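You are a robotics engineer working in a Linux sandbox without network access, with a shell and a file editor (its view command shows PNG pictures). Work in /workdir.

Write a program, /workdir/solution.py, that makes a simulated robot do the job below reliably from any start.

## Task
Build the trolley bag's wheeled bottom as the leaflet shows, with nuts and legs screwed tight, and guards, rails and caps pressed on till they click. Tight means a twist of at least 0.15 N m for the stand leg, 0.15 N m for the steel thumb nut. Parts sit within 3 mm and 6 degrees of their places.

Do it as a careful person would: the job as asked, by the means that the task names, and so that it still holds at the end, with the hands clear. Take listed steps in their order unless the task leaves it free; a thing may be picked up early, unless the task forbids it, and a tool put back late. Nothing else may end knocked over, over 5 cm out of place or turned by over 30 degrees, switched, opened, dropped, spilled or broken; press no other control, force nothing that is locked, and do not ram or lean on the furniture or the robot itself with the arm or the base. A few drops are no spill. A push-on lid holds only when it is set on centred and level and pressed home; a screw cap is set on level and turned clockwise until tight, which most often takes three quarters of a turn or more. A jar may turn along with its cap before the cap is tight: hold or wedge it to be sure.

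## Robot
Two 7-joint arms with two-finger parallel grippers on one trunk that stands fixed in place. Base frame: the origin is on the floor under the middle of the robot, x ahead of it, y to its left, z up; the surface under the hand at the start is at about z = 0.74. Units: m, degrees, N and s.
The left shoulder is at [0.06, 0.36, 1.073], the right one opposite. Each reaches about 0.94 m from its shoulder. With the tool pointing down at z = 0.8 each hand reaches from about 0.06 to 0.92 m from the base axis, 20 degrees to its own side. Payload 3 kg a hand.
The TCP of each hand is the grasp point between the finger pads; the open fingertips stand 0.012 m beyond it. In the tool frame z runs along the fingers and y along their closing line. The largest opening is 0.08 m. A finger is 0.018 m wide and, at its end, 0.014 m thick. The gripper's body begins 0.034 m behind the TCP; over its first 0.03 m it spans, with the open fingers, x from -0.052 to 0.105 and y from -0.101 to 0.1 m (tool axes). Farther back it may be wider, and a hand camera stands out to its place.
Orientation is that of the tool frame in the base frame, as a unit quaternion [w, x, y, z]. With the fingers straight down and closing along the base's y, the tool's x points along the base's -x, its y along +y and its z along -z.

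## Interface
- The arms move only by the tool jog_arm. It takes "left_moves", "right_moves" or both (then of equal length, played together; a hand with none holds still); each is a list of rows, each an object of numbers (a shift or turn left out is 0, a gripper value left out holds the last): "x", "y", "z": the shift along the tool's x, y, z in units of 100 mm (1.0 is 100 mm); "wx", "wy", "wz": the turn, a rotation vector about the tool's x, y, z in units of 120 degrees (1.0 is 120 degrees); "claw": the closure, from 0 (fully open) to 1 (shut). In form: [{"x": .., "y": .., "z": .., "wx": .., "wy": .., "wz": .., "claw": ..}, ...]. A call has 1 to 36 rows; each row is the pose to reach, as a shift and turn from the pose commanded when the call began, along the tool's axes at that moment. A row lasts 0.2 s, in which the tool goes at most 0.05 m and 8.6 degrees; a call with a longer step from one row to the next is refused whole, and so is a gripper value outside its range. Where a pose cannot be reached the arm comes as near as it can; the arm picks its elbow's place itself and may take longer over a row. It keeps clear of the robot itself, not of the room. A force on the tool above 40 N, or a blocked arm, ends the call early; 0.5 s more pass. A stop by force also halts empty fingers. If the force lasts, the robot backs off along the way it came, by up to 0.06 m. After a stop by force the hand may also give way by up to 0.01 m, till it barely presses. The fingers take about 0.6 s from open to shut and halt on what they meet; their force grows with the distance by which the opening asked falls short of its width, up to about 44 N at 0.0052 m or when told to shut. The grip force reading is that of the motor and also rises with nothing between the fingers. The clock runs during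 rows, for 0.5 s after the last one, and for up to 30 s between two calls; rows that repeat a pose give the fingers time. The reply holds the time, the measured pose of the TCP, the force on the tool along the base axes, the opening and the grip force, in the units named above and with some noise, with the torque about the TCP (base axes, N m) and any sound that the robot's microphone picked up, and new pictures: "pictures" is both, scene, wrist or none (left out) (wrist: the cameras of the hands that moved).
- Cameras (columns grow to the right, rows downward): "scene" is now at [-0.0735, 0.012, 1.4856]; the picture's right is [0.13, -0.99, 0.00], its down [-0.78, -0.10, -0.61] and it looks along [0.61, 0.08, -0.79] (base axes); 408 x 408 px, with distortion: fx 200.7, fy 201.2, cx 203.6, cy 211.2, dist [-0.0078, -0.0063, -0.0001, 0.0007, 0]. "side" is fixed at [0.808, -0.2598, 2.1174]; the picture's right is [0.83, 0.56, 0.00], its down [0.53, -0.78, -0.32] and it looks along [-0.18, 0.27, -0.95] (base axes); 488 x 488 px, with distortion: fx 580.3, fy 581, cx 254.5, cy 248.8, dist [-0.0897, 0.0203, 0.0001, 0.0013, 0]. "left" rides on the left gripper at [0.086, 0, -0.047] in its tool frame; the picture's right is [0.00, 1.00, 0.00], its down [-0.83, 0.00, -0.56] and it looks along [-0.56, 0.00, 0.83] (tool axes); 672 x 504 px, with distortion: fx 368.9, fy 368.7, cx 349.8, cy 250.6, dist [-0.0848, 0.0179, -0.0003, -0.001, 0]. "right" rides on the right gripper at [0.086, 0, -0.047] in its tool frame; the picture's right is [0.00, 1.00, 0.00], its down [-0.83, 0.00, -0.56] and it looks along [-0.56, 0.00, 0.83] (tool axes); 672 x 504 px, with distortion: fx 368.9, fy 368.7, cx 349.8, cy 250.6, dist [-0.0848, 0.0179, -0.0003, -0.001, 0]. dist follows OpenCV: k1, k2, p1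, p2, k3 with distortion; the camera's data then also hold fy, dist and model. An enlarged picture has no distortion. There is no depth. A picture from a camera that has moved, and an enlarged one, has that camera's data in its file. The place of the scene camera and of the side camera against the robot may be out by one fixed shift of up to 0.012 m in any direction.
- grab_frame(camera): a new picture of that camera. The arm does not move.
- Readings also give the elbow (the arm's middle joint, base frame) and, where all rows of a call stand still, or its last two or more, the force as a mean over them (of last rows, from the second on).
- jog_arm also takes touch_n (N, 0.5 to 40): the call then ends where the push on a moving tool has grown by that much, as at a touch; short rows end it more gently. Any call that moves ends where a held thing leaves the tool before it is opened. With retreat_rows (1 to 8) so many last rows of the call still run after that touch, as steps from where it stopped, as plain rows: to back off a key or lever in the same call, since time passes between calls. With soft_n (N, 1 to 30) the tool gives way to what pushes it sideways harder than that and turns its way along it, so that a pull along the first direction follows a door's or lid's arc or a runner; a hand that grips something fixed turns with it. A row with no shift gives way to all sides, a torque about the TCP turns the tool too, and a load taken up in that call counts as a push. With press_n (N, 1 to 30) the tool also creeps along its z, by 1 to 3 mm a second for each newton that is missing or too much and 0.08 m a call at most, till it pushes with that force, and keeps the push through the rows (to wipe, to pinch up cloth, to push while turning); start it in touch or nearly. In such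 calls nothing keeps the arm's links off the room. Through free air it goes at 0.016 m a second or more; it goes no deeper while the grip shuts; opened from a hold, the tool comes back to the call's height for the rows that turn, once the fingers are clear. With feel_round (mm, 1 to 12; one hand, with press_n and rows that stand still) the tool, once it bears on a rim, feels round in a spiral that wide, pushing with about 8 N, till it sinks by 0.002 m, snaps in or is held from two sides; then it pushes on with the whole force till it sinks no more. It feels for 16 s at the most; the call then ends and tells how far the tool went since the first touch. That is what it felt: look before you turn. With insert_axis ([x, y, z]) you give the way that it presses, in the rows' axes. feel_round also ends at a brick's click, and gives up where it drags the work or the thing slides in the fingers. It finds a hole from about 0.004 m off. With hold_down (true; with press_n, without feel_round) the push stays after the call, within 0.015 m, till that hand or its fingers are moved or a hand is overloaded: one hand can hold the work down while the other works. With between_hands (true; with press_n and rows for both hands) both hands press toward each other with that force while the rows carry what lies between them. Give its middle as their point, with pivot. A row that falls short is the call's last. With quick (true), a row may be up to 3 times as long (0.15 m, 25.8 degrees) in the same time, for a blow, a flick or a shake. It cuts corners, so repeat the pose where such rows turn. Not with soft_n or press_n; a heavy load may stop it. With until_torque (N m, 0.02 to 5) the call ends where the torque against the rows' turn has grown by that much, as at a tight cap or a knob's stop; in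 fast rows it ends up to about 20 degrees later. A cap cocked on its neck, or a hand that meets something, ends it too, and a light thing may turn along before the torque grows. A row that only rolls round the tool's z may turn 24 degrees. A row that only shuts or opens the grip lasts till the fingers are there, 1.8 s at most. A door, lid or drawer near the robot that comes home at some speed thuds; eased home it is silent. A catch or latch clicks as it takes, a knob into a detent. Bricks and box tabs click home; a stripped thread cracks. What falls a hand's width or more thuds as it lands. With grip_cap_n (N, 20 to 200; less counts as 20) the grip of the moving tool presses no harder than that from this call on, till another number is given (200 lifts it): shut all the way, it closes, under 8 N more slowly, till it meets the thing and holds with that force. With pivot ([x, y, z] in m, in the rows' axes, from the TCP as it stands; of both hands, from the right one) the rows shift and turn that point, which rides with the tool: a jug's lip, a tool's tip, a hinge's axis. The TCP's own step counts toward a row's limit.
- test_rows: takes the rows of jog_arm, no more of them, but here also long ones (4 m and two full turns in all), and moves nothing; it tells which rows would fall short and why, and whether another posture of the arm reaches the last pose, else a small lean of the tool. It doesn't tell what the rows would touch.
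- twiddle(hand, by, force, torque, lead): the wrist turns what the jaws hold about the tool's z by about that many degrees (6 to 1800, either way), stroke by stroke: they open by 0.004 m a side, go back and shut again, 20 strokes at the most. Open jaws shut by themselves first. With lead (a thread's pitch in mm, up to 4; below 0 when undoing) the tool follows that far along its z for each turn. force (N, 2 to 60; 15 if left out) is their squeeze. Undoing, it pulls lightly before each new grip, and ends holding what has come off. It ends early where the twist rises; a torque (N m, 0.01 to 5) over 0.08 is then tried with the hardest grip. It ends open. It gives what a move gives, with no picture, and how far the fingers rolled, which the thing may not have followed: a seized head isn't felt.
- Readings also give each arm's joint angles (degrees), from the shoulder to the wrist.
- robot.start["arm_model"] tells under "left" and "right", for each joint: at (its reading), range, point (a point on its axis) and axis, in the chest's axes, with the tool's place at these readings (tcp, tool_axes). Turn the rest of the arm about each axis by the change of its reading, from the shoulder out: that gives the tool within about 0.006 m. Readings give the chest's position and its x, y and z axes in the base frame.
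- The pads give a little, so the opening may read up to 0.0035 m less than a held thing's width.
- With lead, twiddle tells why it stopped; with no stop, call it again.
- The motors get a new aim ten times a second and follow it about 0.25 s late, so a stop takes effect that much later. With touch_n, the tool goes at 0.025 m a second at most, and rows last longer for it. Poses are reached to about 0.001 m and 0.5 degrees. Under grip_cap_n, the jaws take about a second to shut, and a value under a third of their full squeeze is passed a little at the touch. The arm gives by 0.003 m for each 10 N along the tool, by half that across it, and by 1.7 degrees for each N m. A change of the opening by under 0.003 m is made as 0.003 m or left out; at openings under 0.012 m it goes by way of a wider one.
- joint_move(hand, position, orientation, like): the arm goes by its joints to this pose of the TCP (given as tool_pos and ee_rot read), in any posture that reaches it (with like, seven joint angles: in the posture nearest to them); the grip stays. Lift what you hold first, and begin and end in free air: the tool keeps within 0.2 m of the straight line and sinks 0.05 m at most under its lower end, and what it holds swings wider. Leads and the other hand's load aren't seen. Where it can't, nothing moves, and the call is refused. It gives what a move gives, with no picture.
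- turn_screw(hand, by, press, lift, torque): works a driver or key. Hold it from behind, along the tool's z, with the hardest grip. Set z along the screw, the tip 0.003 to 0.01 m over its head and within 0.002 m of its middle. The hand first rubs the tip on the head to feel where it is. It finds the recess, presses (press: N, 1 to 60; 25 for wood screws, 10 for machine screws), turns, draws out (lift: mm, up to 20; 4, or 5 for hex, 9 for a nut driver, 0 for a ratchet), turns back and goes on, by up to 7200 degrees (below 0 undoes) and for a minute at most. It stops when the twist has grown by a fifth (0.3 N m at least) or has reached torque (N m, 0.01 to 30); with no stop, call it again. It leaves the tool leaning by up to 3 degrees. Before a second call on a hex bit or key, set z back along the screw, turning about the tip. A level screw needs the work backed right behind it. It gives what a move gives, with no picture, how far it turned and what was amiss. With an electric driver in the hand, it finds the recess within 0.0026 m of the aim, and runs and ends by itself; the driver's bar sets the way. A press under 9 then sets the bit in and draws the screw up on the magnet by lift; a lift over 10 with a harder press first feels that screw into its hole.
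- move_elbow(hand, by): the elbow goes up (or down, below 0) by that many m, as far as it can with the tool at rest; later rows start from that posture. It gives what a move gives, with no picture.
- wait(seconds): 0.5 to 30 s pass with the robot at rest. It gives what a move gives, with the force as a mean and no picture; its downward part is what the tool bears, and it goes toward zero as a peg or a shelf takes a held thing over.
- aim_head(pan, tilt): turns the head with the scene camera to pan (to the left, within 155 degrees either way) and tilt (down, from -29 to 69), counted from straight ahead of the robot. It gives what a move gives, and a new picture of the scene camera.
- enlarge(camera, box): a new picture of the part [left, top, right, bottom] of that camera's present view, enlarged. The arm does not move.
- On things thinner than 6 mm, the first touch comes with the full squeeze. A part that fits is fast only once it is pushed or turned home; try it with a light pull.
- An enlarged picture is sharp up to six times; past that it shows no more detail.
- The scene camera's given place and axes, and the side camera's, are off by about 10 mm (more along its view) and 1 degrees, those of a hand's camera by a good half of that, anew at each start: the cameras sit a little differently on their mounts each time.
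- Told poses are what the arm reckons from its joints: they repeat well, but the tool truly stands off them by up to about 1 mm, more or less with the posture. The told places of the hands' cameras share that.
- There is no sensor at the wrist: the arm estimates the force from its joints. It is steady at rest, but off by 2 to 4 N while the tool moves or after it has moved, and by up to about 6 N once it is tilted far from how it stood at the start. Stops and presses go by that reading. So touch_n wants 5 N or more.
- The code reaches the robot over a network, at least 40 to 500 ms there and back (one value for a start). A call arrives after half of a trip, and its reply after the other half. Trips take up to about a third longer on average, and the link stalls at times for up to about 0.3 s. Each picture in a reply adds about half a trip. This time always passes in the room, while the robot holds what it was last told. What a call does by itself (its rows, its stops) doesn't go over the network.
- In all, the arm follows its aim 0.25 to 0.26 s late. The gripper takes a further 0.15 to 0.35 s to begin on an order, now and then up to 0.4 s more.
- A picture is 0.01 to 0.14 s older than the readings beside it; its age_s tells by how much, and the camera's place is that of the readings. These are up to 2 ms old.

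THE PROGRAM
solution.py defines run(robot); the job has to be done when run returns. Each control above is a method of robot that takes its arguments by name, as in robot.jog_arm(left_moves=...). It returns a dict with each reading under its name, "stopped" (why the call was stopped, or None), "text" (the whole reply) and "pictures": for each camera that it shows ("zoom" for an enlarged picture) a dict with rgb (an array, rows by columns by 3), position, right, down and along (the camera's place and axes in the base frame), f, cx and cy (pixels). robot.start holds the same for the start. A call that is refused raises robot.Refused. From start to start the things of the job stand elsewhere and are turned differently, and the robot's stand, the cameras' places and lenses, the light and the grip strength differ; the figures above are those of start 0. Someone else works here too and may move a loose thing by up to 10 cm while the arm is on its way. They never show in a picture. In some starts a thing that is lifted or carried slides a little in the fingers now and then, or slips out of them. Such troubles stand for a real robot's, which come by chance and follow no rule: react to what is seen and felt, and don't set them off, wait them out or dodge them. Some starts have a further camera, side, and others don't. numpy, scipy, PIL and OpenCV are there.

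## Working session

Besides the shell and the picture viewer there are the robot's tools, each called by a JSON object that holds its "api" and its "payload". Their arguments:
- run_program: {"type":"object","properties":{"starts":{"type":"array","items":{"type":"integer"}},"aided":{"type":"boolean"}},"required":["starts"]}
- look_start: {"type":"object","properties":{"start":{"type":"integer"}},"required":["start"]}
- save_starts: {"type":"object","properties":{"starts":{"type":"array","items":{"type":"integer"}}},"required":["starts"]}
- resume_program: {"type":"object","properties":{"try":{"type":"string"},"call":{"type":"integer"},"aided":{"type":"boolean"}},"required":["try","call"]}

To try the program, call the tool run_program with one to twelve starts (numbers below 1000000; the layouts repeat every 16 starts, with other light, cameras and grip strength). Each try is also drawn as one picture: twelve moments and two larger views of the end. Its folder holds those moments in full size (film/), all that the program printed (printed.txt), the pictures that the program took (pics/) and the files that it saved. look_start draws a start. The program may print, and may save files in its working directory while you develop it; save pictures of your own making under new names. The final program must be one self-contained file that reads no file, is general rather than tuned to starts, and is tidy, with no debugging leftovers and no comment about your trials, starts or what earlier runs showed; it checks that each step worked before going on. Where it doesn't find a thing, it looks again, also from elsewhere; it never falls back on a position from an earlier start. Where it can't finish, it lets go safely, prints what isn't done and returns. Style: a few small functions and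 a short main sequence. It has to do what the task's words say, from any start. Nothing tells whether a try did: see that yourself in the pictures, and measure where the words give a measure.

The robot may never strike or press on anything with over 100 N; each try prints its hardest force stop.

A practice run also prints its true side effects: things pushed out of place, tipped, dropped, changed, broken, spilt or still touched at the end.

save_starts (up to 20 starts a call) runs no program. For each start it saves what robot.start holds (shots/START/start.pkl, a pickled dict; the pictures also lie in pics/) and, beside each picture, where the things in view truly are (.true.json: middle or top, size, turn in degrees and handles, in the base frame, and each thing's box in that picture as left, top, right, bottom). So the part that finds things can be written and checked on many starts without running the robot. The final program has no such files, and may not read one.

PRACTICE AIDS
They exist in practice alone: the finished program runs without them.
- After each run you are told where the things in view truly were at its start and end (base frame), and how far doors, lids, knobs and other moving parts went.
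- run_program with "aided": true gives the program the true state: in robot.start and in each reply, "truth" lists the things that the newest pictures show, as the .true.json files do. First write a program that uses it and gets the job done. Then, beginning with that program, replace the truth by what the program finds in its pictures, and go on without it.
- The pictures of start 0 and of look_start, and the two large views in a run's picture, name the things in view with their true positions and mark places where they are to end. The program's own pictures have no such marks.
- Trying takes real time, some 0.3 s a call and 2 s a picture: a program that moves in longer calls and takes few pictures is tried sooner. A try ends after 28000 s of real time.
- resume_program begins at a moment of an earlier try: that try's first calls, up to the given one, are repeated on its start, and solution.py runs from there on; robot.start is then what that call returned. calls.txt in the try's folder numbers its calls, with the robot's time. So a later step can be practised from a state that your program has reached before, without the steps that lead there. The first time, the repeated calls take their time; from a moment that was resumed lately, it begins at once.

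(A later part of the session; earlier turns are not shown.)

```bash
cd /workdir; ls runs | tail -30; wc -l src/*.py; cat src/a_geometry.py src/b_parts.py
```

```text
010_start0
011_start0
012_start0
013_start0
014_start0
015_start0
016_start0
017_start0
018_start0
018_start13
018_start6
018_start8
019_start3
020_start3
021_start0
021_start13
021_start6
021_start8
022_start17
022_start18
022_start19
022_start20
022_start21
022_start22
022_start23
022_start25
022_start26
022_start27
022_start30
022_start31
  162 src/a_geometry.py
  125 src/b_parts.py
  503 src/c_vision.py
  166 src/d_motion.py
  137 src/e_plan.py
  507 src/f_job.py
   50 src/z_dev.py
 1650 total
"""Builds the wheeled bottom of a trolley bag with two arms.

Every part is a small model of convex solids. The hand cameras find a part by its colour and
outline and measure it by its edges; a planner picks the arm and grasp, and sets the part down
on the way where it has to be turned over or passed on. Lengths are in m unless marked as mm.
"""
from copy import copy
from dataclasses import dataclass, replace
from functools import lru_cache
from itertools import product

import cv2
import numpy as np
from numpy.linalg import inv, norm
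from scipy.optimize import least_squares
from scipy.spatial import ConvexHull
from scipy.spatial.transform import Rotation

MM = 0.001
TABLE = 0.74


# ---------------------------------------------------------------- geometry

def shift(x=0.0, y=0.0, z=0.0):
    T = np.eye(4)
    T[:3, 3] = x, y, z
    return T


def twist(v):
    """The pose given by a shift v[:3] and a rotation vector v[3:]."""
    T = shift(*v[:3])
    T[:3, :3] = cv2.Rodrigues(np.array(v[3:], float))[0]
    return T


def untwist(T):
    return np.r_[T[:3, 3], Rotation.from_matrix(T[:3, :3]).as_rotvec()]


def turn(axis, degrees):
    return twist(np.eye(6)[3 + "xyz".index(axis)] * np.radians(degrees))


def about(point, T):
    """The motion T, made about a point instead of the origin."""
    return shift(*point) @ T @ shift(*-np.asarray(point))


def apply(T, points):
    return np.asarray(points) @ T[:3, :3].T + T[:3, 3]


def angle(a, b):
    return np.degrees(np.arctan2(norm(np.cross(a, b), axis=-1), np.dot(a, b)))


def heading(T):
    """How far a pose is turned about the upright axis."""
    return np.degrees(np.arctan2(T[1, 0] - T[0, 1], T[0, 0] + T[1, 1]))


def unit(v):
    return v / norm(v, axis=-1, keepdims=True)


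def ring(r, z, x=0, y=0, n=32):
    a = np.arange(n) * 2 * np.pi / n
    return np.c_[x + r * np.cos(a), y + r * np.sin(a), np.full(n, z)]


def lathe(*profile, x=0, y=0, n=32):
    return np.vstack([ring(r, z, x, y, n) for r, z in profile])


def slab(length, width, r, z0, z1, x=0):
    """A plate with rounded corners."""
    a = np.radians(np.add.outer(np.arange(4) * 90, np.linspace(0, 90, 6))).ravel()
    u = x + np.repeat([1, -1, -1, 1], 6) * (length / 2 - r) + r * np.cos(a)
    v = np.repeat([1, 1, -1, -1], 6) * (width / 2 - r) + r * np.sin(a)
    return np.vstack([np.c_[u, v, np.full(24, z)] for z in (z0, z1)])


def prism(profile, y0, y1):
    return np.array([(x, y, z) for x, z in profile for y in (y0, y1)], float)


def box(x0, x1, y0, y1, z0, z1):
    return prism(product((x0, x1), (z0, z1)), y0, y1)


def cage(x0, x1, y0, y1, z0, z1, step):
    """Points on the face z1 of a box and on the edges that lead away from it."""
    axes = [np.linspace(a, b, int(np.ceil((b - a) / step)) + 1) for a, b in ((x0, x1), (y0, y1), (z0, z1))]
    x, y, z = np.array(list(product(*axes))).T
    return np.c_[x, y, z][(z == z1) | (np.isin(x, (x0, x1)) & np.isin(y, (y0, y1)))]


def pin(x, y, r, z0, z1):
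    return lathe((r, z0), (r, z1 - 2), (r - 1, z1), x=x, y=y, n=16)


def paired(*solids):
    """The solids together with their copies half a turn about z."""
    return [s * (k, k, 1) for s in solids for k in (1, -1)]


class Shape:
    """Convex solids and circles (x, y, z, radius, facing), all in mm, with points along their edges.

    Shiny solids take up room, but their outline is not relied on.
    """

    def __init__(self, solids, circles=(), shiny=(), step=2.5):
        hulls = [ConvexHull(np.asarray(s, float) * MM) for s in [*solids, *shiny]]
        self.solids = [h.points[h.vertices] for h in hulls]
        self.planes = [np.unique(h.equations.round(7), axis=0) for h in hulls]
        self.corners = np.vstack(self.solids)
        self.middle = (self.corners.min(0) + self.corners.max(0)) / 2
        rows = np.array([row for h in hulls[:len(solids)] for row in self.edge_points(h, step * MM)])
        rows = rows[~self.seams(rows[:, :3], rows[:, 6:9], rows[:, 9:])]
        rims = [np.r_[(p * r + (x, y, z)) * MM, np.cross((0, 0, 1), p) * r * MM * np.pi / 8, 0, 0, up, 0, 0, up]
                for x, y, z, r, up in circles for p in ring(1, 0, n=16)]
        self.points, self.spans, self.left, self.right = np.split(np.vstack([rows, *rims]), 4, axis=1)
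        self.sharp = (np.sum(self.left * self.right, 1) < 0.8) | (np.arange(len(self.points)) >= len(rows))

    @staticmethod
    def edge_points(hull, step):
        """Rows of a point, the piece of edge it stands for, and the normals of the two faces there."""
        for face, neighbours in enumerate(hull.neighbors):
            for k, other in enumerate(neighbours):
                left, right = hull.equations[[face, other], :3]
                if face < other and left @ right < 0.9999:
                    a, b = hull.points[np.delete(hull.simplices[face], k)]
                    n = max(1, round(norm(b - a) / step))
                    yield from (np.r_[a + (b - a) * (i + 0.5) / n, (b - a) / n, left, right] for i in range(n))

    def holds(self, points):
        return np.any([(points @ p[:, :3].T + p[:, 3]).max(1) < 0 for p in self.planes], axis=0)

    def seams(self, points, left, right):
        """Which edge points lie where two solids join without a crease."""
        across = 0.3 * MM * (left - right)
        return (self.holds(points + across) | self.holds(points - across)) & ~self.holds(
            points + 0.3 * MM * (left + right))

    def hides(self, points, eye, grow=-0.1 * MM):
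        hidden = np.zeros(len(points), bool)
        for p in self.planes:
            near, far = points @ p[:, :3].T + p[:, 3] - grow, p[:, :3] @ eye + p[:, 3] - grow
            t = near / (near - far + 1e-12)
            hidden |= np.where(near > far, t, 0).max(1).clip(0) < np.where(near < far, t, 1).min(1).clip(None, 1)
        return hidden

    def visible(self, eye):
        """The indices of the outline and crease points that show from the eye."""
        sight = eye - self.points
        left, right = np.sum(sight * self.left, 1) > 0, np.sum(sight * self.right, 1) > 0
        i = np.flatnonzero((left != right) | (left & self.sharp))
        return i[~self.hides(self.points[i], eye)]


# ---------------------------------------------------------------- the kit (mm)

SIGNS = list(product((1, -1), repeat=2))
LEG_STUDS = [(-76, 108), (-76, -108)]
CRADLE_STUDS = [(x, y) for y in (108, -108) for x in (87, -13)]
HANDLE_PINS = [(-58, 54), (-58, -54)]
RAIL_PINS = [(x, y) for x in (80, 44) for y in (45, -45)]
BASE_HEIGHT, BOARD_HEIGHT = 27.7 * MM, 8 * MM

STUDS = [(x, y, 17.9) for x, y in LEG_STUDS] + [(x, y, 13.9) for x, y in CRADLE_STUDS]
BASE = Shape([np.vstack([slab(214.5 - 2 * d, 289.5 - 2 * d, 17.8 - d, -24.5, -z, x=1.8)
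                         for d, z in ((0, 3.9), (0.52, 1.95), (1.95, 0.52), (3.9, 0))])]
             + [pin(x, y, 3.9, 0, 13) for x, y in HANDLE_PINS] + [pin(x, y, 2.9, 0, 11.5) for x, y in RAIL_PINS],
             [(x, y, z, 3, 1) for x, y, z in STUDS], [pin(x, y, 4, 0, z - 0.1) for x, y, z in STUDS], step=4)

HORN = [(4.6, 29.1), (19.8, 29.1), (17.5, 40.4), (7.1, 40.4), (4.6, 36.4)]
CRADLE = Shape([slab(128, 52, 10, 0, 5)] + paired(
    prism([(-26, 4), (26, 4), (19.8, 29.1), (-19.8, 29.1)], 12.5, 22.5), prism(HORN, 12.5, 22.5),
    prism(HORN, -22.5, -12.5), pin(-12.5, 18, 2.7, 40.4, 48.5)), [(x, 0, 5, 4.7, 1) for x in (50, -50)])
NUT = Shape([lathe((11.8, 0), (12.4, 1), (12.4, 11.1), (11.8, 12.1))], [(0, 0, 12.1, 4.15, 1), (0, 0, 0, 4.15, -1)])
PLATE = Shape([slab(134, 58, 8, 0, 4)], [(45 * a, 18 * b, 4, 3.7, 1) for a, b in SIGNS])
RAIL = Shape([slab(123.3, 14.65, 5.5, 0, 12.3)], [(x, 0, 0, 3, -1) for x in (45, -45)])
HANDLE = Shape([box(-28, 28, -9.7, 9.7, 19.6, 27.2)] + paired(
    slab(26, 24, 5, 0, 4.3, x=54), prism([(28, 27.2), (25, 19.6), (42.4, 4.3), (35.4, 0.5)], -9.7, 9.7)),
    [(x, 0, 4.3, 4.7, 1) for x in (54, -54)])
CAP = Shape([lathe((9.4, 0), (9.4, 9.9), (7.1, 12.5))], [(0, 0, 0, 4, -1)])
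COLLAR = Shape([lathe((18, 0), (18, 7.3), (16.5, 8.8))], [(0, 0, 8.8, 4.6, 1), (0, 0, 0, 4.6, -1)])
LEG = Shape([lathe((13.6, 0), (13.6, 44.5)), lathe((12.4, 44.5), (12.4, 49), (12, 50.5), (10.9, 51.6), (9.4, 52))],
            [(0, 0, 0, 4.3, -1)])
WHEEL = Shape([lathe(*[(r, k * z) for k in (1, -1) for r, z in ((27, 4.7), (25.9, 6.8), (23.2, 10.4))]),
               lathe((3.3, -22), (3.3, 22), n=16)], [(0, 0, 10.4 * k, 18, k) for k in (1, -1)])
GUARD = Shape(paired(slab(72, 52, 8, 0, 8.5).clip((-36, 12.5, 0)), box(28.3, 36, -12.5, 12.5, 0, 8.5)),
              [(-12.5 * k, 18 * k, z, 3, up) for k in (1, -1) for z, up in ((8.5, 1), (0, -1))])


@dataclass(eq=False)
class Kind:
    """A kind of part and how it is handled."""
    name: str
    shape: Shape
    colour: str
    rests: tuple  # the rolls about its x axis in which it can lie; it is mounted in the first
    holds: tuple  # ways to grip it: (height of the contact, closing direction, width, fingertips' overlap past it)
    lead: float  # how far above its seat it meets what guides it
    round: bool = False
    finish: str = ""
    lean: int = 40  # how far the hand may lean on it, about the fingers' closing line
    drop: float = 0  # how far above its place it may be let go


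KINDS = {k.name: k for k in (
    Kind("cradle", CRADLE, "grey", (0, 90, 180), ((25, 0, 45, 9),), 14),
    Kind("nut", NUT, "grey", (0, 90), ((6, 0, 24.6, 3),), 9, True, "screw", 90),
    Kind("kick plate", PLATE, "grey", (0,), ((2, 0, 58, 5),), 11.5, drop=6),
    Kind("rail", RAIL, "grey", (0, 90, 180), ((6.5, 0, 14.7, 5),), 7.5, False, "click"),
    Kind("handle", HANDLE, "teal", (0, 90), ((23.5, 0, 19.4, 9),), 13),
    Kind("cap", CAP, "red", (0, 90, 180), ((6, 0, 18.8, 4.5),), 8.7, True, "click", 180),
    Kind("collar", COLLAR, "red", (0, 90, 180), ((4.4, 0, 35.4, 3.4),), 18, True, "", 180),
    Kind("leg", LEG, "grey", (0, 90, 180), ((36, 0, 26.6, 9),), 9, True, "screw", 180),
    Kind("wheel", WHEEL, "orange", (90, 30), ((21, 0, 20.8, 6), (0, 90, 54, 6)), 17, True, drop=2),
    Kind("guard", GUARD, "red", (0, 90, 180), ((4.3, 0, 52, 3.3), (4.3, 90, 72, 3.3)), 18, False, "click", 180))}
SHELL = Kind("base", BASE, "grey", (0,), (), 0)


@dataclass(eq=False)
class Part:
    kind: Kind
    pose: np.ndarray
    trust: float = 1.0
    fast: bool = False  # whether it has clicked home or been screwed tight

    @property
    def shape(self):
        return self.kind.shape

    @property
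    def middle(self):
        return apply(self.pose, self.shape.middle)


def tilt(kind, T):
    """How far a part is from standing as it does when mounted."""
    return angle((T @ turn("x", -kind.rests[0]))[:3, 2], (0, 0, 1))


def leaflet():
    """The parts in the order of the leaflet, each with its pose in the base's axes."""
    def at(name, spots, z, yaw=0):
        kind = KINDS[name]
        return [Part(kind, shift(x * MM, y * MM, z * MM) @ turn("z", yaw) @ turn("x", kind.rests[0])) for x, y in spots]

    cradles = [(37, 108), (37, -108)]
    return (at("cradle", cradles, 0) + at("nut", CRADLE_STUDS, 5) + at("kick plate", [(62, 0)], 0, 90)
            + at("rail", [(80, 0), (44, 0)], 4, 90) + at("handle", [(-58, 0)], 0, 90) + at("cap", HANDLE_PINS, 4.3)
            + at("collar", LEG_STUDS, 0) + at("leg", LEG_STUDS, 9.2) + at("wheel", cradles, 34.6)
            + at("guard", cradles, 41.6))


# ---------------------------------------------------------------- the hand (mm, tool axes)

def fingers(opening, spare=0):
    """The shape of the two fingers at an opening given in m."""
    y, w = opening / MM / 2, 9.5 + spare
    tip = box(-w, w, y - spare, y + 14 + spare, -9, 12 + spare)
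    shank = np.vstack([box(-w, w, y + 8, y + 14 + spare, -9, 8), box(-w - 2, w + 2, y + 10, y + 27 + spare, -36, -29)])
    return Shape(paired(tip, shank), step=99)


@lru_cache(maxsize=None)
def hand_points(width):
    """Points on the hand's underside and edges, with its fingers opened to pass a thing of this width in mm."""
    y = min(width / 2 + 3.5, 40)
    finger = [cage(-9, 9, y, y + 14, -9, 12, 2.5), cage(-10, 10, y + 8, y + 19, -19, -9, 5),
              cage(-11, 11, y + 10, y + 26, -34, -19, 6)]
    body = [cage(-23, 23, -103, 103, -110, -33.5, 8), cage(-54, -22, -19, 19, -84, -41, 9),
            cage(78, 108, -24, 24, -85, -49, 9), cage(-48, 48, -48, 48, -160, -110, 25),
            cage(-60, 60, -60, 60, -280, -160, 40)]
    return (np.vstack(paired(*finger) + body) * MM).astype(np.float32)


PADS = Shape([box(-9.35, 8.15, 40.3 * k, 49.85 * k, -4.7, 10.65) for k in (1, -1)], step=1)
DOWN = turn("y", 180)
CAMERA = shift(0.086, 0, -0.047) @ turn("y", -34.22) @ turn("z", 90)
```

```bash
cd /workdir; cat src/c_vision.py
```

```text
# ---------------------------------------------------------------- seeing

# Colours as (log red/green, log blue/green), counted from the colour of the mat.
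COLOURS = {"mat": (0, 0), "board": (0.52, -0.07), "grey": (0.35, 0.17), "red": (1.2, 0.23), "orange": (0.95, -0.42),
           "teal": (-0.25, 0.2), "yellow": (0.5, -0.8)}
WIDE = (14, 12, 9, 6, 4, 3, 2, 2)
LEVEL = TABLE + 12 * MM
LEAFLET_SLOPE = 1.75
CELL = 1.5 * MM
ORIGIN = np.array([0.1, -0.78])
GRID = np.stack(np.meshgrid(np.arange(720), np.arange(1040), indexing="ij"), -1) * CELL + ORIGIN


def cells(points):
    """The grid cells under the points, as an index for any map of the table."""
    ij = np.rint((np.asarray(points)[..., :2] - ORIGIN) / CELL).astype(int).clip(0, np.array(GRID.shape[:2]) - 1)
    return ij[..., 0], ij[..., 1]


def disc(radius):
    return cv2.getStructuringElement(cv2.MORPH_ELLIPSE, (2 * round(radius / CELL) + 1,) * 2)


def grown(mask, by):
    """A mask with its border moved out, or in for a length below 0."""
    return (cv2.dilate if by > 0 else cv2.erode)(mask.astype(np.uint8), disc(abs(by))) > 0


def blur(image, sigma):
    return cv2.GaussianBlur(image.astype(np.float32), (0, 0), sigma)


def camera_pose(picture):
    T = shift(*picture["position"])
    T[:3, :3] = Rotation.from_matrix(np.c_[picture["right"], picture["down"], picture["along"]]).as_matrix()
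    return T


class View:
    """A picture with its camera's pose, and the things (shape, pose) known to stand in front of others."""

    def __init__(self, picture, screens=()):
        self.pose = self.told = camera_pose(picture)
        self.focal = np.array([picture["f"], picture["fy"]])
        self.centre, self.distortion = np.array([picture["cx"], picture["cy"]]), picture["dist"]
        self.screens = list(screens)
        self.rgb = picture["rgb"]
        self.image = blur(np.sqrt(self.rgb + 10.0), 0.8)
        self.grain = 2 * np.median(norm(self.image[:, 2:] - self.image[:, :-2], axis=2)) + 0.1

    @property
    def eye(self):
        return self.pose[:3, 3]

    def behind(self, things):
        """The same view with more things in front."""
        view = copy(self)
        view.screens = self.screens + things
        return view

    def unscreened(self):
        view = copy(self)
        view.screens = []
        return view

    def pixels(self, points):
        """Where points given in the camera's axes appear."""
        x, y = (points[:, :2] / points[:, 2:].clip(MM)).clip(-1.3, 1.3).T
        k1, k2, p1, p2, _ = self.distortion
        r = x * x + y * y
        g = 1 + k1 * r + k2 * r * r
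        bent = np.c_[x * g + 2 * p1 * x * y + p2 * (r + 2 * x * x), y * g + 2 * p2 * x * y + p1 * (r + 2 * y * y)]
        return bent * self.focal + self.centre

    def project(self, points):
        return self.pixels(apply(inv(self.pose), points))

    def inside(self, uv):
        return ((uv > 2) & (uv < np.array(self.rgb.shape[1::-1]) - 3)).all(-1)

    def outline(self, shape, T):
        """The edge points of a thing that show: in its own axes, as pixels, their normals and lengths."""
        i = shape.visible(apply(inv(T), self.eye))
        for other, S in self.screens:
            i = i[~other.hides(apply(inv(S) @ T, shape.points[i]), apply(inv(S), self.eye), 1.2 * MM)]
        uv = self.project(apply(T, shape.points[i]))
        along = 10 * (self.project(apply(T, shape.points[i] + shape.spans[i] / 10)) - uv)
        length = norm(along, axis=1) + 1e-9
        keep = self.inside(uv)
        return shape.points[i][keep], uv[keep], (along[:, ::-1] * (-1, 1) / length[:, None])[keep], length[keep]

    def edges(self, uv, normal, reach):
        """How far along each normal the nearest strong edge lies, and its clearness from 0 to 1."""
        if not len(uv):
            return np.zeros(0), np.zeros(0)
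        k = np.arange(-reach - 1, reach + 1.01, 0.5)
        at = (uv[:, None] + k[:, None] * normal[:, None]).astype(np.float32)
        line = cv2.remap(self.image, at, None, cv2.INTER_CUBIC, borderMode=cv2.BORDER_REPLICATE)
        g = norm(line[:, 2:] - line[:, :-2], axis=2)
        peak = (g[:, 1:-1] >= g[:, 2:]) & (g[:, 1:-1] > g[:, :-2])
        j = np.argmax(peak * np.sqrt(g[:, 1:-1]) * np.exp(-(k[2:-2] / reach) ** 2), 1) + 1
        a, b, c = (g[np.arange(len(uv)), j + d] for d in (-1, 0, 1))
        offset = k[j + 1] + (0.25 * (a - c) / np.minimum(a - 2 * b + c, -1e-6)).clip(-0.5, 0.5)
        return offset, peak.any(1) * b * b / (b * b + self.grain ** 2)

    def agreement(self, shape, T, ends=False):
        """The share of a thing's outline that the picture bears out, and that outline's length in pixels.

        With ends, only the edges count that run across most others, as a long thing's ends do.
        """
        _, uv, normal, length = self.outline(shape, T)
        if ends:
            length = length * (normal @ np.linalg.eigh(normal.T * length @ normal)[1][:, 0]) ** 4
        offset, clear = self.edges(uv, normal, 2)
        return length @ (clear * np.exp(-offset ** 2 / 1.5)) / (length.sum() + (1 if ends else 10)), length.sum()

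    def slide(self, shape, T, reach, across=(0, 0, 1)):
        """The pose shifted in a plane, by up to reach pixels, to where its outline fits best."""
        _, uv, normal, length = self.outline(shape, T)
        gx, gy = (cv2.Sobel(self.image, -1, *d, scale=1 / 8) for d in ((1, 0), (0, 1)))
        maps = []
        for a in np.arange(8) * np.pi / 8:
            g = np.sum((gx * np.cos(a) + gy * np.sin(a)) ** 2, 2)
            maps.append(np.pad(blur(g / (g + 4 * self.grain ** 2), 1), reach))
        votes = np.zeros((2 * reach + 1,) * 2)
        for (u, v), n, w in zip(np.rint(uv).astype(int), normal, length):
            votes += w * maps[round(np.arctan2(n[1], n[0]) * 8 / np.pi) % 8][v:v + len(votes), u:u + len(votes)]
        step = np.array(np.unravel_index(votes.argmax(), votes.shape))[::-1] - reach if len(uv) else np.zeros(2)
        sight = apply(T, shape.middle) - self.eye
        moved = sight + self.pose[:3, :2] @ (step / self.focal) * (sight @ self.pose[:3, 2])
        return shift(*moved * (sight @ across) / (moved @ across) - sight) @ T

    def colour_map(self, white, z):
        """The colour's index (-1 where unseen) and the brightness of each cell of the plane at height z."""
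        logs = np.log(blur(self.rgb, 0.9) + 6)
        chroma = logs[..., [0, 2]] - logs[..., 1:2] - white
        index = np.argmin([norm(chroma - c, axis=2) for c in COLOURS.values()], 0).astype(np.float32)
        for shape, T in self.screens:
            for solid in shape.solids:
                polygon = cv2.convexHull(self.project(apply(T, solid)).astype(np.int32))
                cv2.fillConvexPoly(index, polygon, -1)
                cv2.polylines(index, [polygon], True, -1, 7)
        at = self.project(np.c_[GRID.reshape(-1, 2), np.full(GRID.size // 2, z)]).reshape(GRID.shape).astype(np.float32)
        return (cv2.remap(index, at, None, cv2.INTER_NEAREST, borderValue=-1),
                cv2.remap(logs.mean(2), at, None, cv2.INTER_LINEAR))


def mat_colour(view):
    """The chroma of the green mat in this camera, which serves as its white balance."""
    logs = np.log(blur(view.rgb, 1.5) + 6).reshape(-1, 3)
    chroma = logs[:, [0, 2]] - logs[:, 1:2]
    centre = np.array([-0.38, -0.12])
    for radius in (0.25, 0.15, 0.1):
        near = norm(chroma - centre, axis=1) < radius
        centre = np.median(chroma[near], 0) if near.any() else centre
    return centre


def adjust(sights, spread, reaches):
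    """Fits numbers x, each within about its spread, till shapes lie on the pictures' edges.

    sights(x) lists triples of a view, a shape and that shape's pose in the camera's axes.
    """
    spread = np.asarray(spread, float)
    x = np.zeros(len(spread))
    for reach in reaches:
        found = []
        for view, shape, T in sights(x):
            points, uv, normal, length = view.outline(shape, view.pose @ T)
            offset, clear = view.edges(uv, normal, reach)
            found.append((points, uv + offset[:, None] * normal, normal, clear * np.minimum(length, 5) / 5))

        def misses(x):
            return np.concatenate([np.sum((view.pixels(apply(T, points)) - edge) * normal, 1)
                                   for (view, _, T), (points, edge, normal, _) in zip(sights(x), found)])

        miss = misses(x)
        slope = np.stack([(misses(x + 1e-3 * d) - miss) * 1e3 for d in np.diag(spread)], 1)
        step = np.zeros(len(x))
        for scale in (reach, reach / 2, reach / 4):
            weight = np.concatenate([f[3] for f in found]) / (1 + ((miss + slope @ step) / scale) ** 2) / scale ** 2
            step = -np.linalg.solve(slope.T * weight @ slope + np.eye(len(x)), slope.T * weight @ miss + x / spread)
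        x = x + step * spread
    return x


def fit(shape, T, views, spread, reaches=(5, 4, 3, 2, 2), axes=None):
    """The pose near T that matches the views best; spread: mm along, then degrees about, the axes."""
    axes = shift(*apply(T, shape.middle)) if axes is None else axes

    def moved(x):
        return axes @ twist(x) @ inv(axes) @ T

    spread = np.r_[np.array(spread[:3]) * MM, np.radians(spread[3:])] + 1e-6
    return moved(adjust(lambda x: [(v, shape, inv(v.pose) @ moved(x)) for v in views], spread, reaches))


def support(view, shape, T):
    """A view's agreement with a pose, allowing for the millimetre by which the camera's told place may be off."""
    T = fit(shape, T, [view], (1, 1, 1, 0, 0, 0), (3, 2))
    ends, length = view.agreement(shape, T, ends=True)
    return min(view.agreement(shape, T)[0], ends + 0.1 if length > 20 else 1)


def best_fit(shape, starts, view, spread, reaches=WIDE, axes=None):
    """The best of the fits from several starts, and its agreement; the first start is favoured."""
    poses = [fit(shape, T, [view], spread, reaches, axes) for T in starts]
    shares = np.array([view.agreement(shape, T)[0] for T in poses])
    k = np.argmax(shares + 0.06 * (np.arange(len(poses)) == 0))
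    return poses[k], shares[k]


def levelled(T):
    """The nearest pose whose z axis is upright."""
    return shift(*T[:3, 3]) @ turn("z", heading(T))


def hand_eye(views, base):
    """The error of a hand camera's mount, and the base's pose, from views of the base and the open fingers."""
    marks = np.array([(*p, 0) for p in LEG_STUDS + CRADLE_STUDS]) * MM
    x, seen, base = np.zeros(12), [], levelled(base)
    spread = np.array([0.006] * 3 + [0.01] * 3 + [0.02] * 3 + [1e-5, 1e-5, 0.05])

    def misses(x):
        rows = [(apply(v.told @ twist(x[:6]) @ T, marks) - apply(base @ twist(x[6:]), marks)) / norm(T[:3, 3]) / 0.002
                for v, T in seen]
        return np.r_[np.ravel(rows), x / spread]

    for view in views:
        view.pose = view.told @ twist(x[:6])
        T = fit(BASE, view.slide(BASE, base @ twist(x[6:]), 30), [view], (10, 10, 10, 0.7, 0.7, 2), WIDE)
        seen.append((view, inv(view.pose) @ T))
        x = least_squares(misses, x, x_scale=spread, loss="soft_l1").x

    def sights(d):
        error = twist(x[:6] + d[:6])
        return ([(v, BASE, inv(v.told @ error) @ base @ twist(x[6:] + d[6:])) for v in views]
                + [(v.unscreened(), PADS, inv(CAMERA @ error)) for v in views])

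    x = x + adjust(sights, spread, (6, 4, 3, 2, 2))
    return twist(x[:6]), base @ twist(x[6:])


def merit(part, views):
    """How much outline, in pixels, speaks for a part's pose; long parts are seldom found rolled over."""
    likely = 1 if part.kind.round or tilt(part.kind, part.pose) < 40 else 0.8
    return sum((likely * share - 0.3) * length for share, length in (v.agreement(part.shape, part.pose) for v in views))


def resting(shape, roll, yaw, x, y, z):
    """The pose of a shape, rolled about its length and turned, that rests on height z with its middle at x, y."""
    T = turn("z", yaw) @ turn("x", roll)
    return shift(*(x, y) - apply(T, shape.middle)[:2], z - apply(T, shape.corners)[:, 2].min()) @ T


def shadow(shape, T, eye, z, border):
    """A shape's silhouette on the plane at height z, as a small mask and the grid cell of its corner."""
    solids = [apply(T, s) - eye for s in shape.solids]
    spots = [(eye[:2] + s[:, :2] * (z - eye[2]) / s[:, 2:] - ORIGIN) / CELL for s in solids]
    corner = np.vstack(spots).min(0).astype(int) - border
    mask = np.zeros(np.vstack(spots).max(0).astype(int) - corner + border + 2, np.uint8)
    for s in spots:
        cv2.fillConvexPoly(mask, cv2.convexHull(np.rint((s - corner)[:, ::-1] * 8).astype(np.int32)), 1, 8, 3)
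    return mask, corner


def guesses(kind, blob, eye, z, ground):
    """Resting poses of a kind, as (score, pose), whose silhouette covers some of a blob and little else.

    The blob is a map with 1 inside, 0 outside and 0.5 where that cannot be told.
    """
    cell = np.argwhere(blob == 1)
    spot = cell.mean(0) * CELL + ORIGIN
    border = max(3, round(0.1 * np.ptp(kind.shape.corners[:, 1]) / CELL))
    found = []
    for roll in kind.rests:
        tries = []
        for yaw in [0] if kind.round and roll % 180 == 0 else range(0, 180, 10):
            T = resting(kind.shape, roll, yaw, *spot, ground[cells(spot)])
            mask, corner = shadow(kind.shape, T, eye, z, border + 1)
            if mask.sum() > 2.5 * len(cell):
                continue
            rim = cv2.dilate(mask, disc(border * CELL)) - mask
            low = (cell.min(0) - np.array(mask.shape) // 2).clip(0)
            high = np.maximum(cell.max(0) + np.array(mask.shape) // 2, low + mask.shape)
            window = np.pad(blob, ((0, 300), (0, 300)))[low[0]:high[0], low[1]:high[1]].astype(np.float32)
            score = cv2.matchTemplate(window, np.float32(mask / mask.sum() - rim / rim.sum()), cv2.TM_CCORR)
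            step = (low + np.unravel_index(score.argmax(), score.shape) - corner) * CELL
            at = spot + step * (eye[2] - apply(T, kind.shape.middle)[2]) / (eye[2] - z)
            tries += [(score.max(), resting(kind.shape, roll, yaw + flip, *at, ground[cells(at)]))
                      for flip in ((0, 180) if roll % 180 else (0,))]
        found += sorted(tries, key=lambda t: -t[0])[:4 if roll % 180 else 2]
    return found


def blobs(mask, least):
    n, labels, stats, _ = cv2.connectedComponentsWithStats(
        cv2.morphologyEx(mask.astype(np.uint8), cv2.MORPH_OPEN, np.ones((2, 2)), anchor=(0, 0)))
    return [labels == k for k in range(1, n) if stats[k, 4] * CELL ** 2 > least]


def hull(mask):
    points = cv2.findNonZero(mask.astype(np.uint8))
    return mask if points is None else cv2.fillConvexPoly(mask.astype(np.uint8), cv2.convexHull(points), 1) > 0


def stamp(shape, T, eye, z):
    """A shape's silhouette on the plane at height z, as a map of the whole table."""
    mask, corner = shadow(shape, T, eye, z, 0)
    move = np.float32([[1, 0, corner[1]], [0, 1, corner[0]]])
    return cv2.warpAffine(mask, move, GRID.shape[1::-1], flags=cv2.INTER_NEAREST)


def find_base(view, white):
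    """The pose of the base in a view from high up, or None."""
    z = TABLE + BASE_HEIGHT
    mask = grown(grown(view.colour_map(white, z)[0] > list(COLOURS).index("board"), -15 * MM), 15 * MM)
    floor = np.full(mask.shape, z + BASE.corners[:, 2].min())
    poses = [T @ turn("z", flip) for blob in blobs(mask, 0.03) for score, T in guesses(SHELL, blob, view.eye, z, floor)
             if score > 0.6 for flip in (0, 180)]
    poses = [fit(BASE, T, [view], (20, 20, 10, 0.5, 0.5, 8), WIDE) for T in poses]
    best = max(poses, key=lambda T: merit(Part(SHELL, T), [view]), default=None)
    return best if poses and view.agreement(BASE, best)[0] > 0.35 else None


def tidied(kind, T):
    """The same pose, with a round part turned about its axis so that its x axis lies level."""
    if kind.round and abs(T[2, 2]) < 0.9999:
        return T @ turn("z", np.degrees(np.arctan2(-T[2, 0], T[2, 1])))
    return T


def identify(blob, kinds, view, ground):
    """The part that explains a blob best, or None."""
    tries = [(score, kind, T) for kind in kinds for score, T in guesses(kind, blob, view.eye, LEVEL, ground)]
    least = max([0.45] + [t[0] - 0.2 for t in tries])
    ranked = []
    for score, kind, T in (t for t in tries if t[0] > least):
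        leans = [twist((0, 0, 0, *p)) for p in ring(0.4, 0, n=5)] if kind.round and T[2, 2] > 0.9 else []
        for lean in [np.eye(4)] + leans:
            S = fit(kind.shape, about(apply(T, kind.shape.middle), lean) @ T, [view], (4, 4, 2, 8, 8, 8))
            part = Part(kind, S, view.agreement(kind.shape, S)[0])
            ranked.append((merit(part, [view]) * score, part))
    return max(ranked, key=lambda r: r[0])[1] if ranked else None


def detect(view, mask, unseen, unsure, kinds, ground):
    """The parts of these kinds that show whole in a view, given a mask of their colour on the table."""
    parts, todo = [], blobs(mask, 130 * MM ** 2)
    while todo:
        blob = todo.pop()
        part = identify(np.where(blob, 1, 0.5 * (unseen | unsure)), kinds, view, ground)
        if part and part.trust > 0.35:
            spot = grown(stamp(part.shape, part.pose, view.eye, LEVEL), 2 * CELL)
            parts += [part] if unseen[spot].mean() < 0.08 else []
            todo += blobs(blob & ~spot, 200 * MM ** 2) if spot[blob].mean() > 0.1 else []
    return parts


def raise_relief(heights, shape, T):
    """Enters the upper side of a shape into a map of heights."""
    for solid, planes in zip(shape.solids, shape.planes):
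        i, j = cells(apply(T, solid))
        window = np.s_[i.min():i.max() + 1, j.min():j.max() + 1]
        p = planes @ inv(T)
        z = -(GRID[window] @ p[:, :2].T + p[:, 3] - 0.3 * MM) / np.where(abs(p[:, 2]) < 1e-6, 1e-6, p[:, 2])
        top, bottom = z[..., p[:, 2] > -1e-6].min(2), z[..., p[:, 2] <= -1e-6].max(2)
        heights[window] = np.maximum(heights[window], np.where(top > bottom, top - 0.3 * MM, 0))


class Bench:
    """What is known of the table: the base, the boards, the loose parts and those that are mounted."""

    def __init__(self, base):
        self.put_base(base)
        self.loose, self.mounted = [], []
        self.mat, self.board = np.zeros((2, *GRID.shape[:2]), bool)

    def built(self):
        """The base and the mounted parts as (shape, pose); the latter keep their own poses in the base's axes."""
        return [(BASE, self.base)] + [(p.shape, self.base @ p.pose) for p in self.mounted]

    def things(self, without=None):
        return self.built() + [(p.shape, p.pose) for p in self.loose if p is not without]

    def missing(self, kind):
        return sum(p.kind is kind for p in leaflet()) - sum(p.kind is kind for p in self.mounted)

    def put_base(self, base):
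        self.base = shift(z=TABLE + BASE_HEIGHT - base[2, 3]) @ levelled(base)

    def follow_base(self, view):
        """Measures the base's pose again, since it lies loose; False where the view does not bear it out."""
        view, spread = view.behind(self.built()[1:]), (2, 2, 0.5, 0.1, 0.1, 1)
        base, share = best_fit(BASE, [self.base], view, spread)
        if share < 0.65 and view.agreement(BASE, base)[1] > 100:
            turned = [about(view.tool[:3, 3], turn("z", a)) @ self.base for a in (0, -3, 3, -6, 6, -10)]
            base, share = best_fit(BASE, turned + [view.slide(BASE, T, 40) for T in turned], view, spread)
        log("base", (untwist(inv(self.base) @ base) * (1e3, 1e3, 1e3, 57, 57, 57)).round(1), np.round(view.agreement(BASE, base), 2))  #DEV
        record("base", SHELL, self.base, [view])  #DEV
        if share > 0.5:
            self.put_base(base)
        return share > 0.5 or view.agreement(BASE, base)[1] < 100

    def gap(self, seat, view):
        """How many mm above its seat a view shows a part to stand; None where it does not stand there."""
        lifts = [shift(z=z * MM) for z in np.linspace(0, seat.kind.lead, 4)]
        self.follow_base(view.behind([(seat.shape, lift @ self.base @ seat.pose) for lift in lifts[::3]]))
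        place, view = self.base @ seat.pose, view.behind(self.built())
        pose, share = best_fit(seat.shape, [lift @ place for lift in lifts], view, (0.3, 0.3, 2, 0.5, 0.5, 0.5), WIDE[2:])
        off = (pose - place)[:3, 3] / MM
        record("check", seat.kind, pose, [view])  #DEV
        log("gap", seat.kind.name, off.round(1), (untwist(inv(place) @ pose)[3:] * 57).round(1), np.round(view.agreement(seat.shape, pose), 2))  #DEV
        upright = norm(untwist(inv(place) @ pose)[3:]) < np.radians(5)
        return off[2] if share > 0.45 and norm(off[:2]) < 2.5 and upright and off[2] > -2.5 else None

    def notice_stray(self, seat, views):
        """Looks for a part that has missed its seat and lies near it, where colours may not tell it apart."""
        views, place = [view.behind(self.built()) for view in views], self.base @ seat.pose
        poses = [fit(seat.shape, view.slide(seat.shape, shift(z=z * MM) @ place, 90), views, (5, 5, 3, 10, 10, 10), WIDE)
                 for view in views for z in np.linspace(0, seat.kind.lead, 3)]
        shares = [min(support(view, seat.shape, T) for view in views) for T in poses]
        pose, share = poses[np.argmax(shares)], max(shares)
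        log("stray", seat.kind.name, ((pose - place)[:3, 3] * 1e3).round(1), round(share, 2))  #DEV
        if share > 0.45 and all(norm(p.pose[:3, 3] - pose[:3, 3]) > 0.01 for p in self.loose):
            self.loose.append(Part(seat.kind, pose, share))

    def footprint(self, shape, T):
        return stamp(shape, T, T[:3, 3] + (0, 0, 99), TABLE)

    def boards(self):
        return [hull(blob) for blob in blobs(grown(grown(self.board & self.on_mat(), -3 * MM), 3 * MM), 0.02)]

    def on_mat(self):
        return hull(grown(self.mat, -4 * MM))

    def clutter(self):
        """Where something other than the kit, such as the leaflet, stands on the mat."""
        free = np.any([self.mat, *self.boards(), grown(self.footprint(BASE, self.base), 15 * MM)], 0)
        other = grown(grown(~free & self.on_mat(), 6 * MM), -6 * MM)
        large = grown(grown(other, -45 * MM), 62 * MM) & grown(grown(other, -10 * MM), 14 * MM)
        return np.any([np.zeros_like(large), *map(hull, blobs(large, 0))], 0)

    def ground(self):
        """The height of what a loose part would lie on, cell by cell."""
        return np.where(self.footprint(BASE, self.base), self.base[2, 3], TABLE + BOARD_HEIGHT * np.any(self.boards(), 0))

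    def heights(self, without=None):
        """The height of everything on the table, cell by cell."""
        clutter = self.clutter()
        depth = cv2.dilate(np.cumsum(clutter, 0, np.float32), np.ones((1, 41))) * CELL
        heights = self.ground() + clutter * (LEAFLET_SLOPE * (depth - 8 * MM)).clip(0.02, 0.3)
        for shape, T in self.things(without):
            raise_relief(heights, shape, T)
        return heights

    def colours(self, view, white):
        """The view's colour map; the mat and the boards that it shows are remembered."""
        index, light = view.behind(self.built()[1:]).colour_map(white, LEVEL)
        seen = {name: index == k for k, name in enumerate(COLOURS)}
        self.mat |= blur(seen["mat"], 2) > 0.6
        self.board |= blur(seen["board"], 2) > 0.6
        return seen, index < 0, light

    def near(self, part):
        """The things that may hide some of a loose part."""
        return [(s, T) for s, T in self.things(without=part) if s is BASE or norm(T[:3, 3] - part.middle) < 0.13]

    def notice(self, view, white):
        """Brings the list of loose parts up to date with a view, where that is steep enough."""
        seen, unseen, light = self.colours(view, white)
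        unseen |= norm(GRID - view.eye[:2], axis=2) > 1.15 * (view.eye[2] - LEVEL)
        base = stamp(BASE, self.base, view.eye, LEVEL)
        rim = grown(base, 3 * MM) & ~grown(base, -12 * MM)
        level = (light * 40).astype(np.uint8)
        stands_out = cv2.absdiff(level, cv2.medianBlur(level, 61)) > 8
        seen["grey"] &= self.on_mat() & ~rim & (stands_out | (base == 0))
        clutter = self.clutter()
        for blob in blobs(~(seen["mat"] | seen["board"] | unseen | grown(base, 10 * MM)), 0.003):
            clutter |= blob & (clutter[blob].mean() > 0.3)
        free = grown(self.on_mat(), 30 * MM) & ~grown(clutter, 4 * MM) & ~unseen
        rivals, kept, taken = [], [], np.zeros(free.shape, bool)
        for part in self.loose:
            spot = stamp(part.shape, part.pose, view.eye, LEVEL) > 0
            if unseen[spot].mean() > 0.08:
                kept.append(part)
                taken |= spot
            else:
                clear = view.behind(self.near(part))
                pose = fit(part.shape, part.pose, [clear], (3, 3, 1, 3, 3, 3))
                rivals.append(Part(part.kind, pose, clear.agreement(part.shape, pose)[0]))
        wanted = [k for k in KINDS.values() if self.missing(k)]
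        for colour in sorted({k.colour for k in wanted}):
            alike = [k for k in wanted if k.colour == colour]
            rivals += detect(view, seen[colour] & free & ~taken, unseen, rim & (colour == "grey"), alike, self.ground())
        for part in sorted(rivals, key=lambda p: -merit(p, [view])):
            spot = stamp(part.shape, part.pose, view.eye, LEVEL) > 0
            if part.trust > 0.35 and taken[spot].mean() < 0.4:
                kept.append(part)
                taken |= spot
        ranked = [sorted((p for p in kept if p.kind is k), key=lambda p: -p.trust) for k in wanted]
        self.loose = [p for parts in ranked for n, p in enumerate(parts) if n < self.missing(p.kind) or p.trust > 0.55]
```

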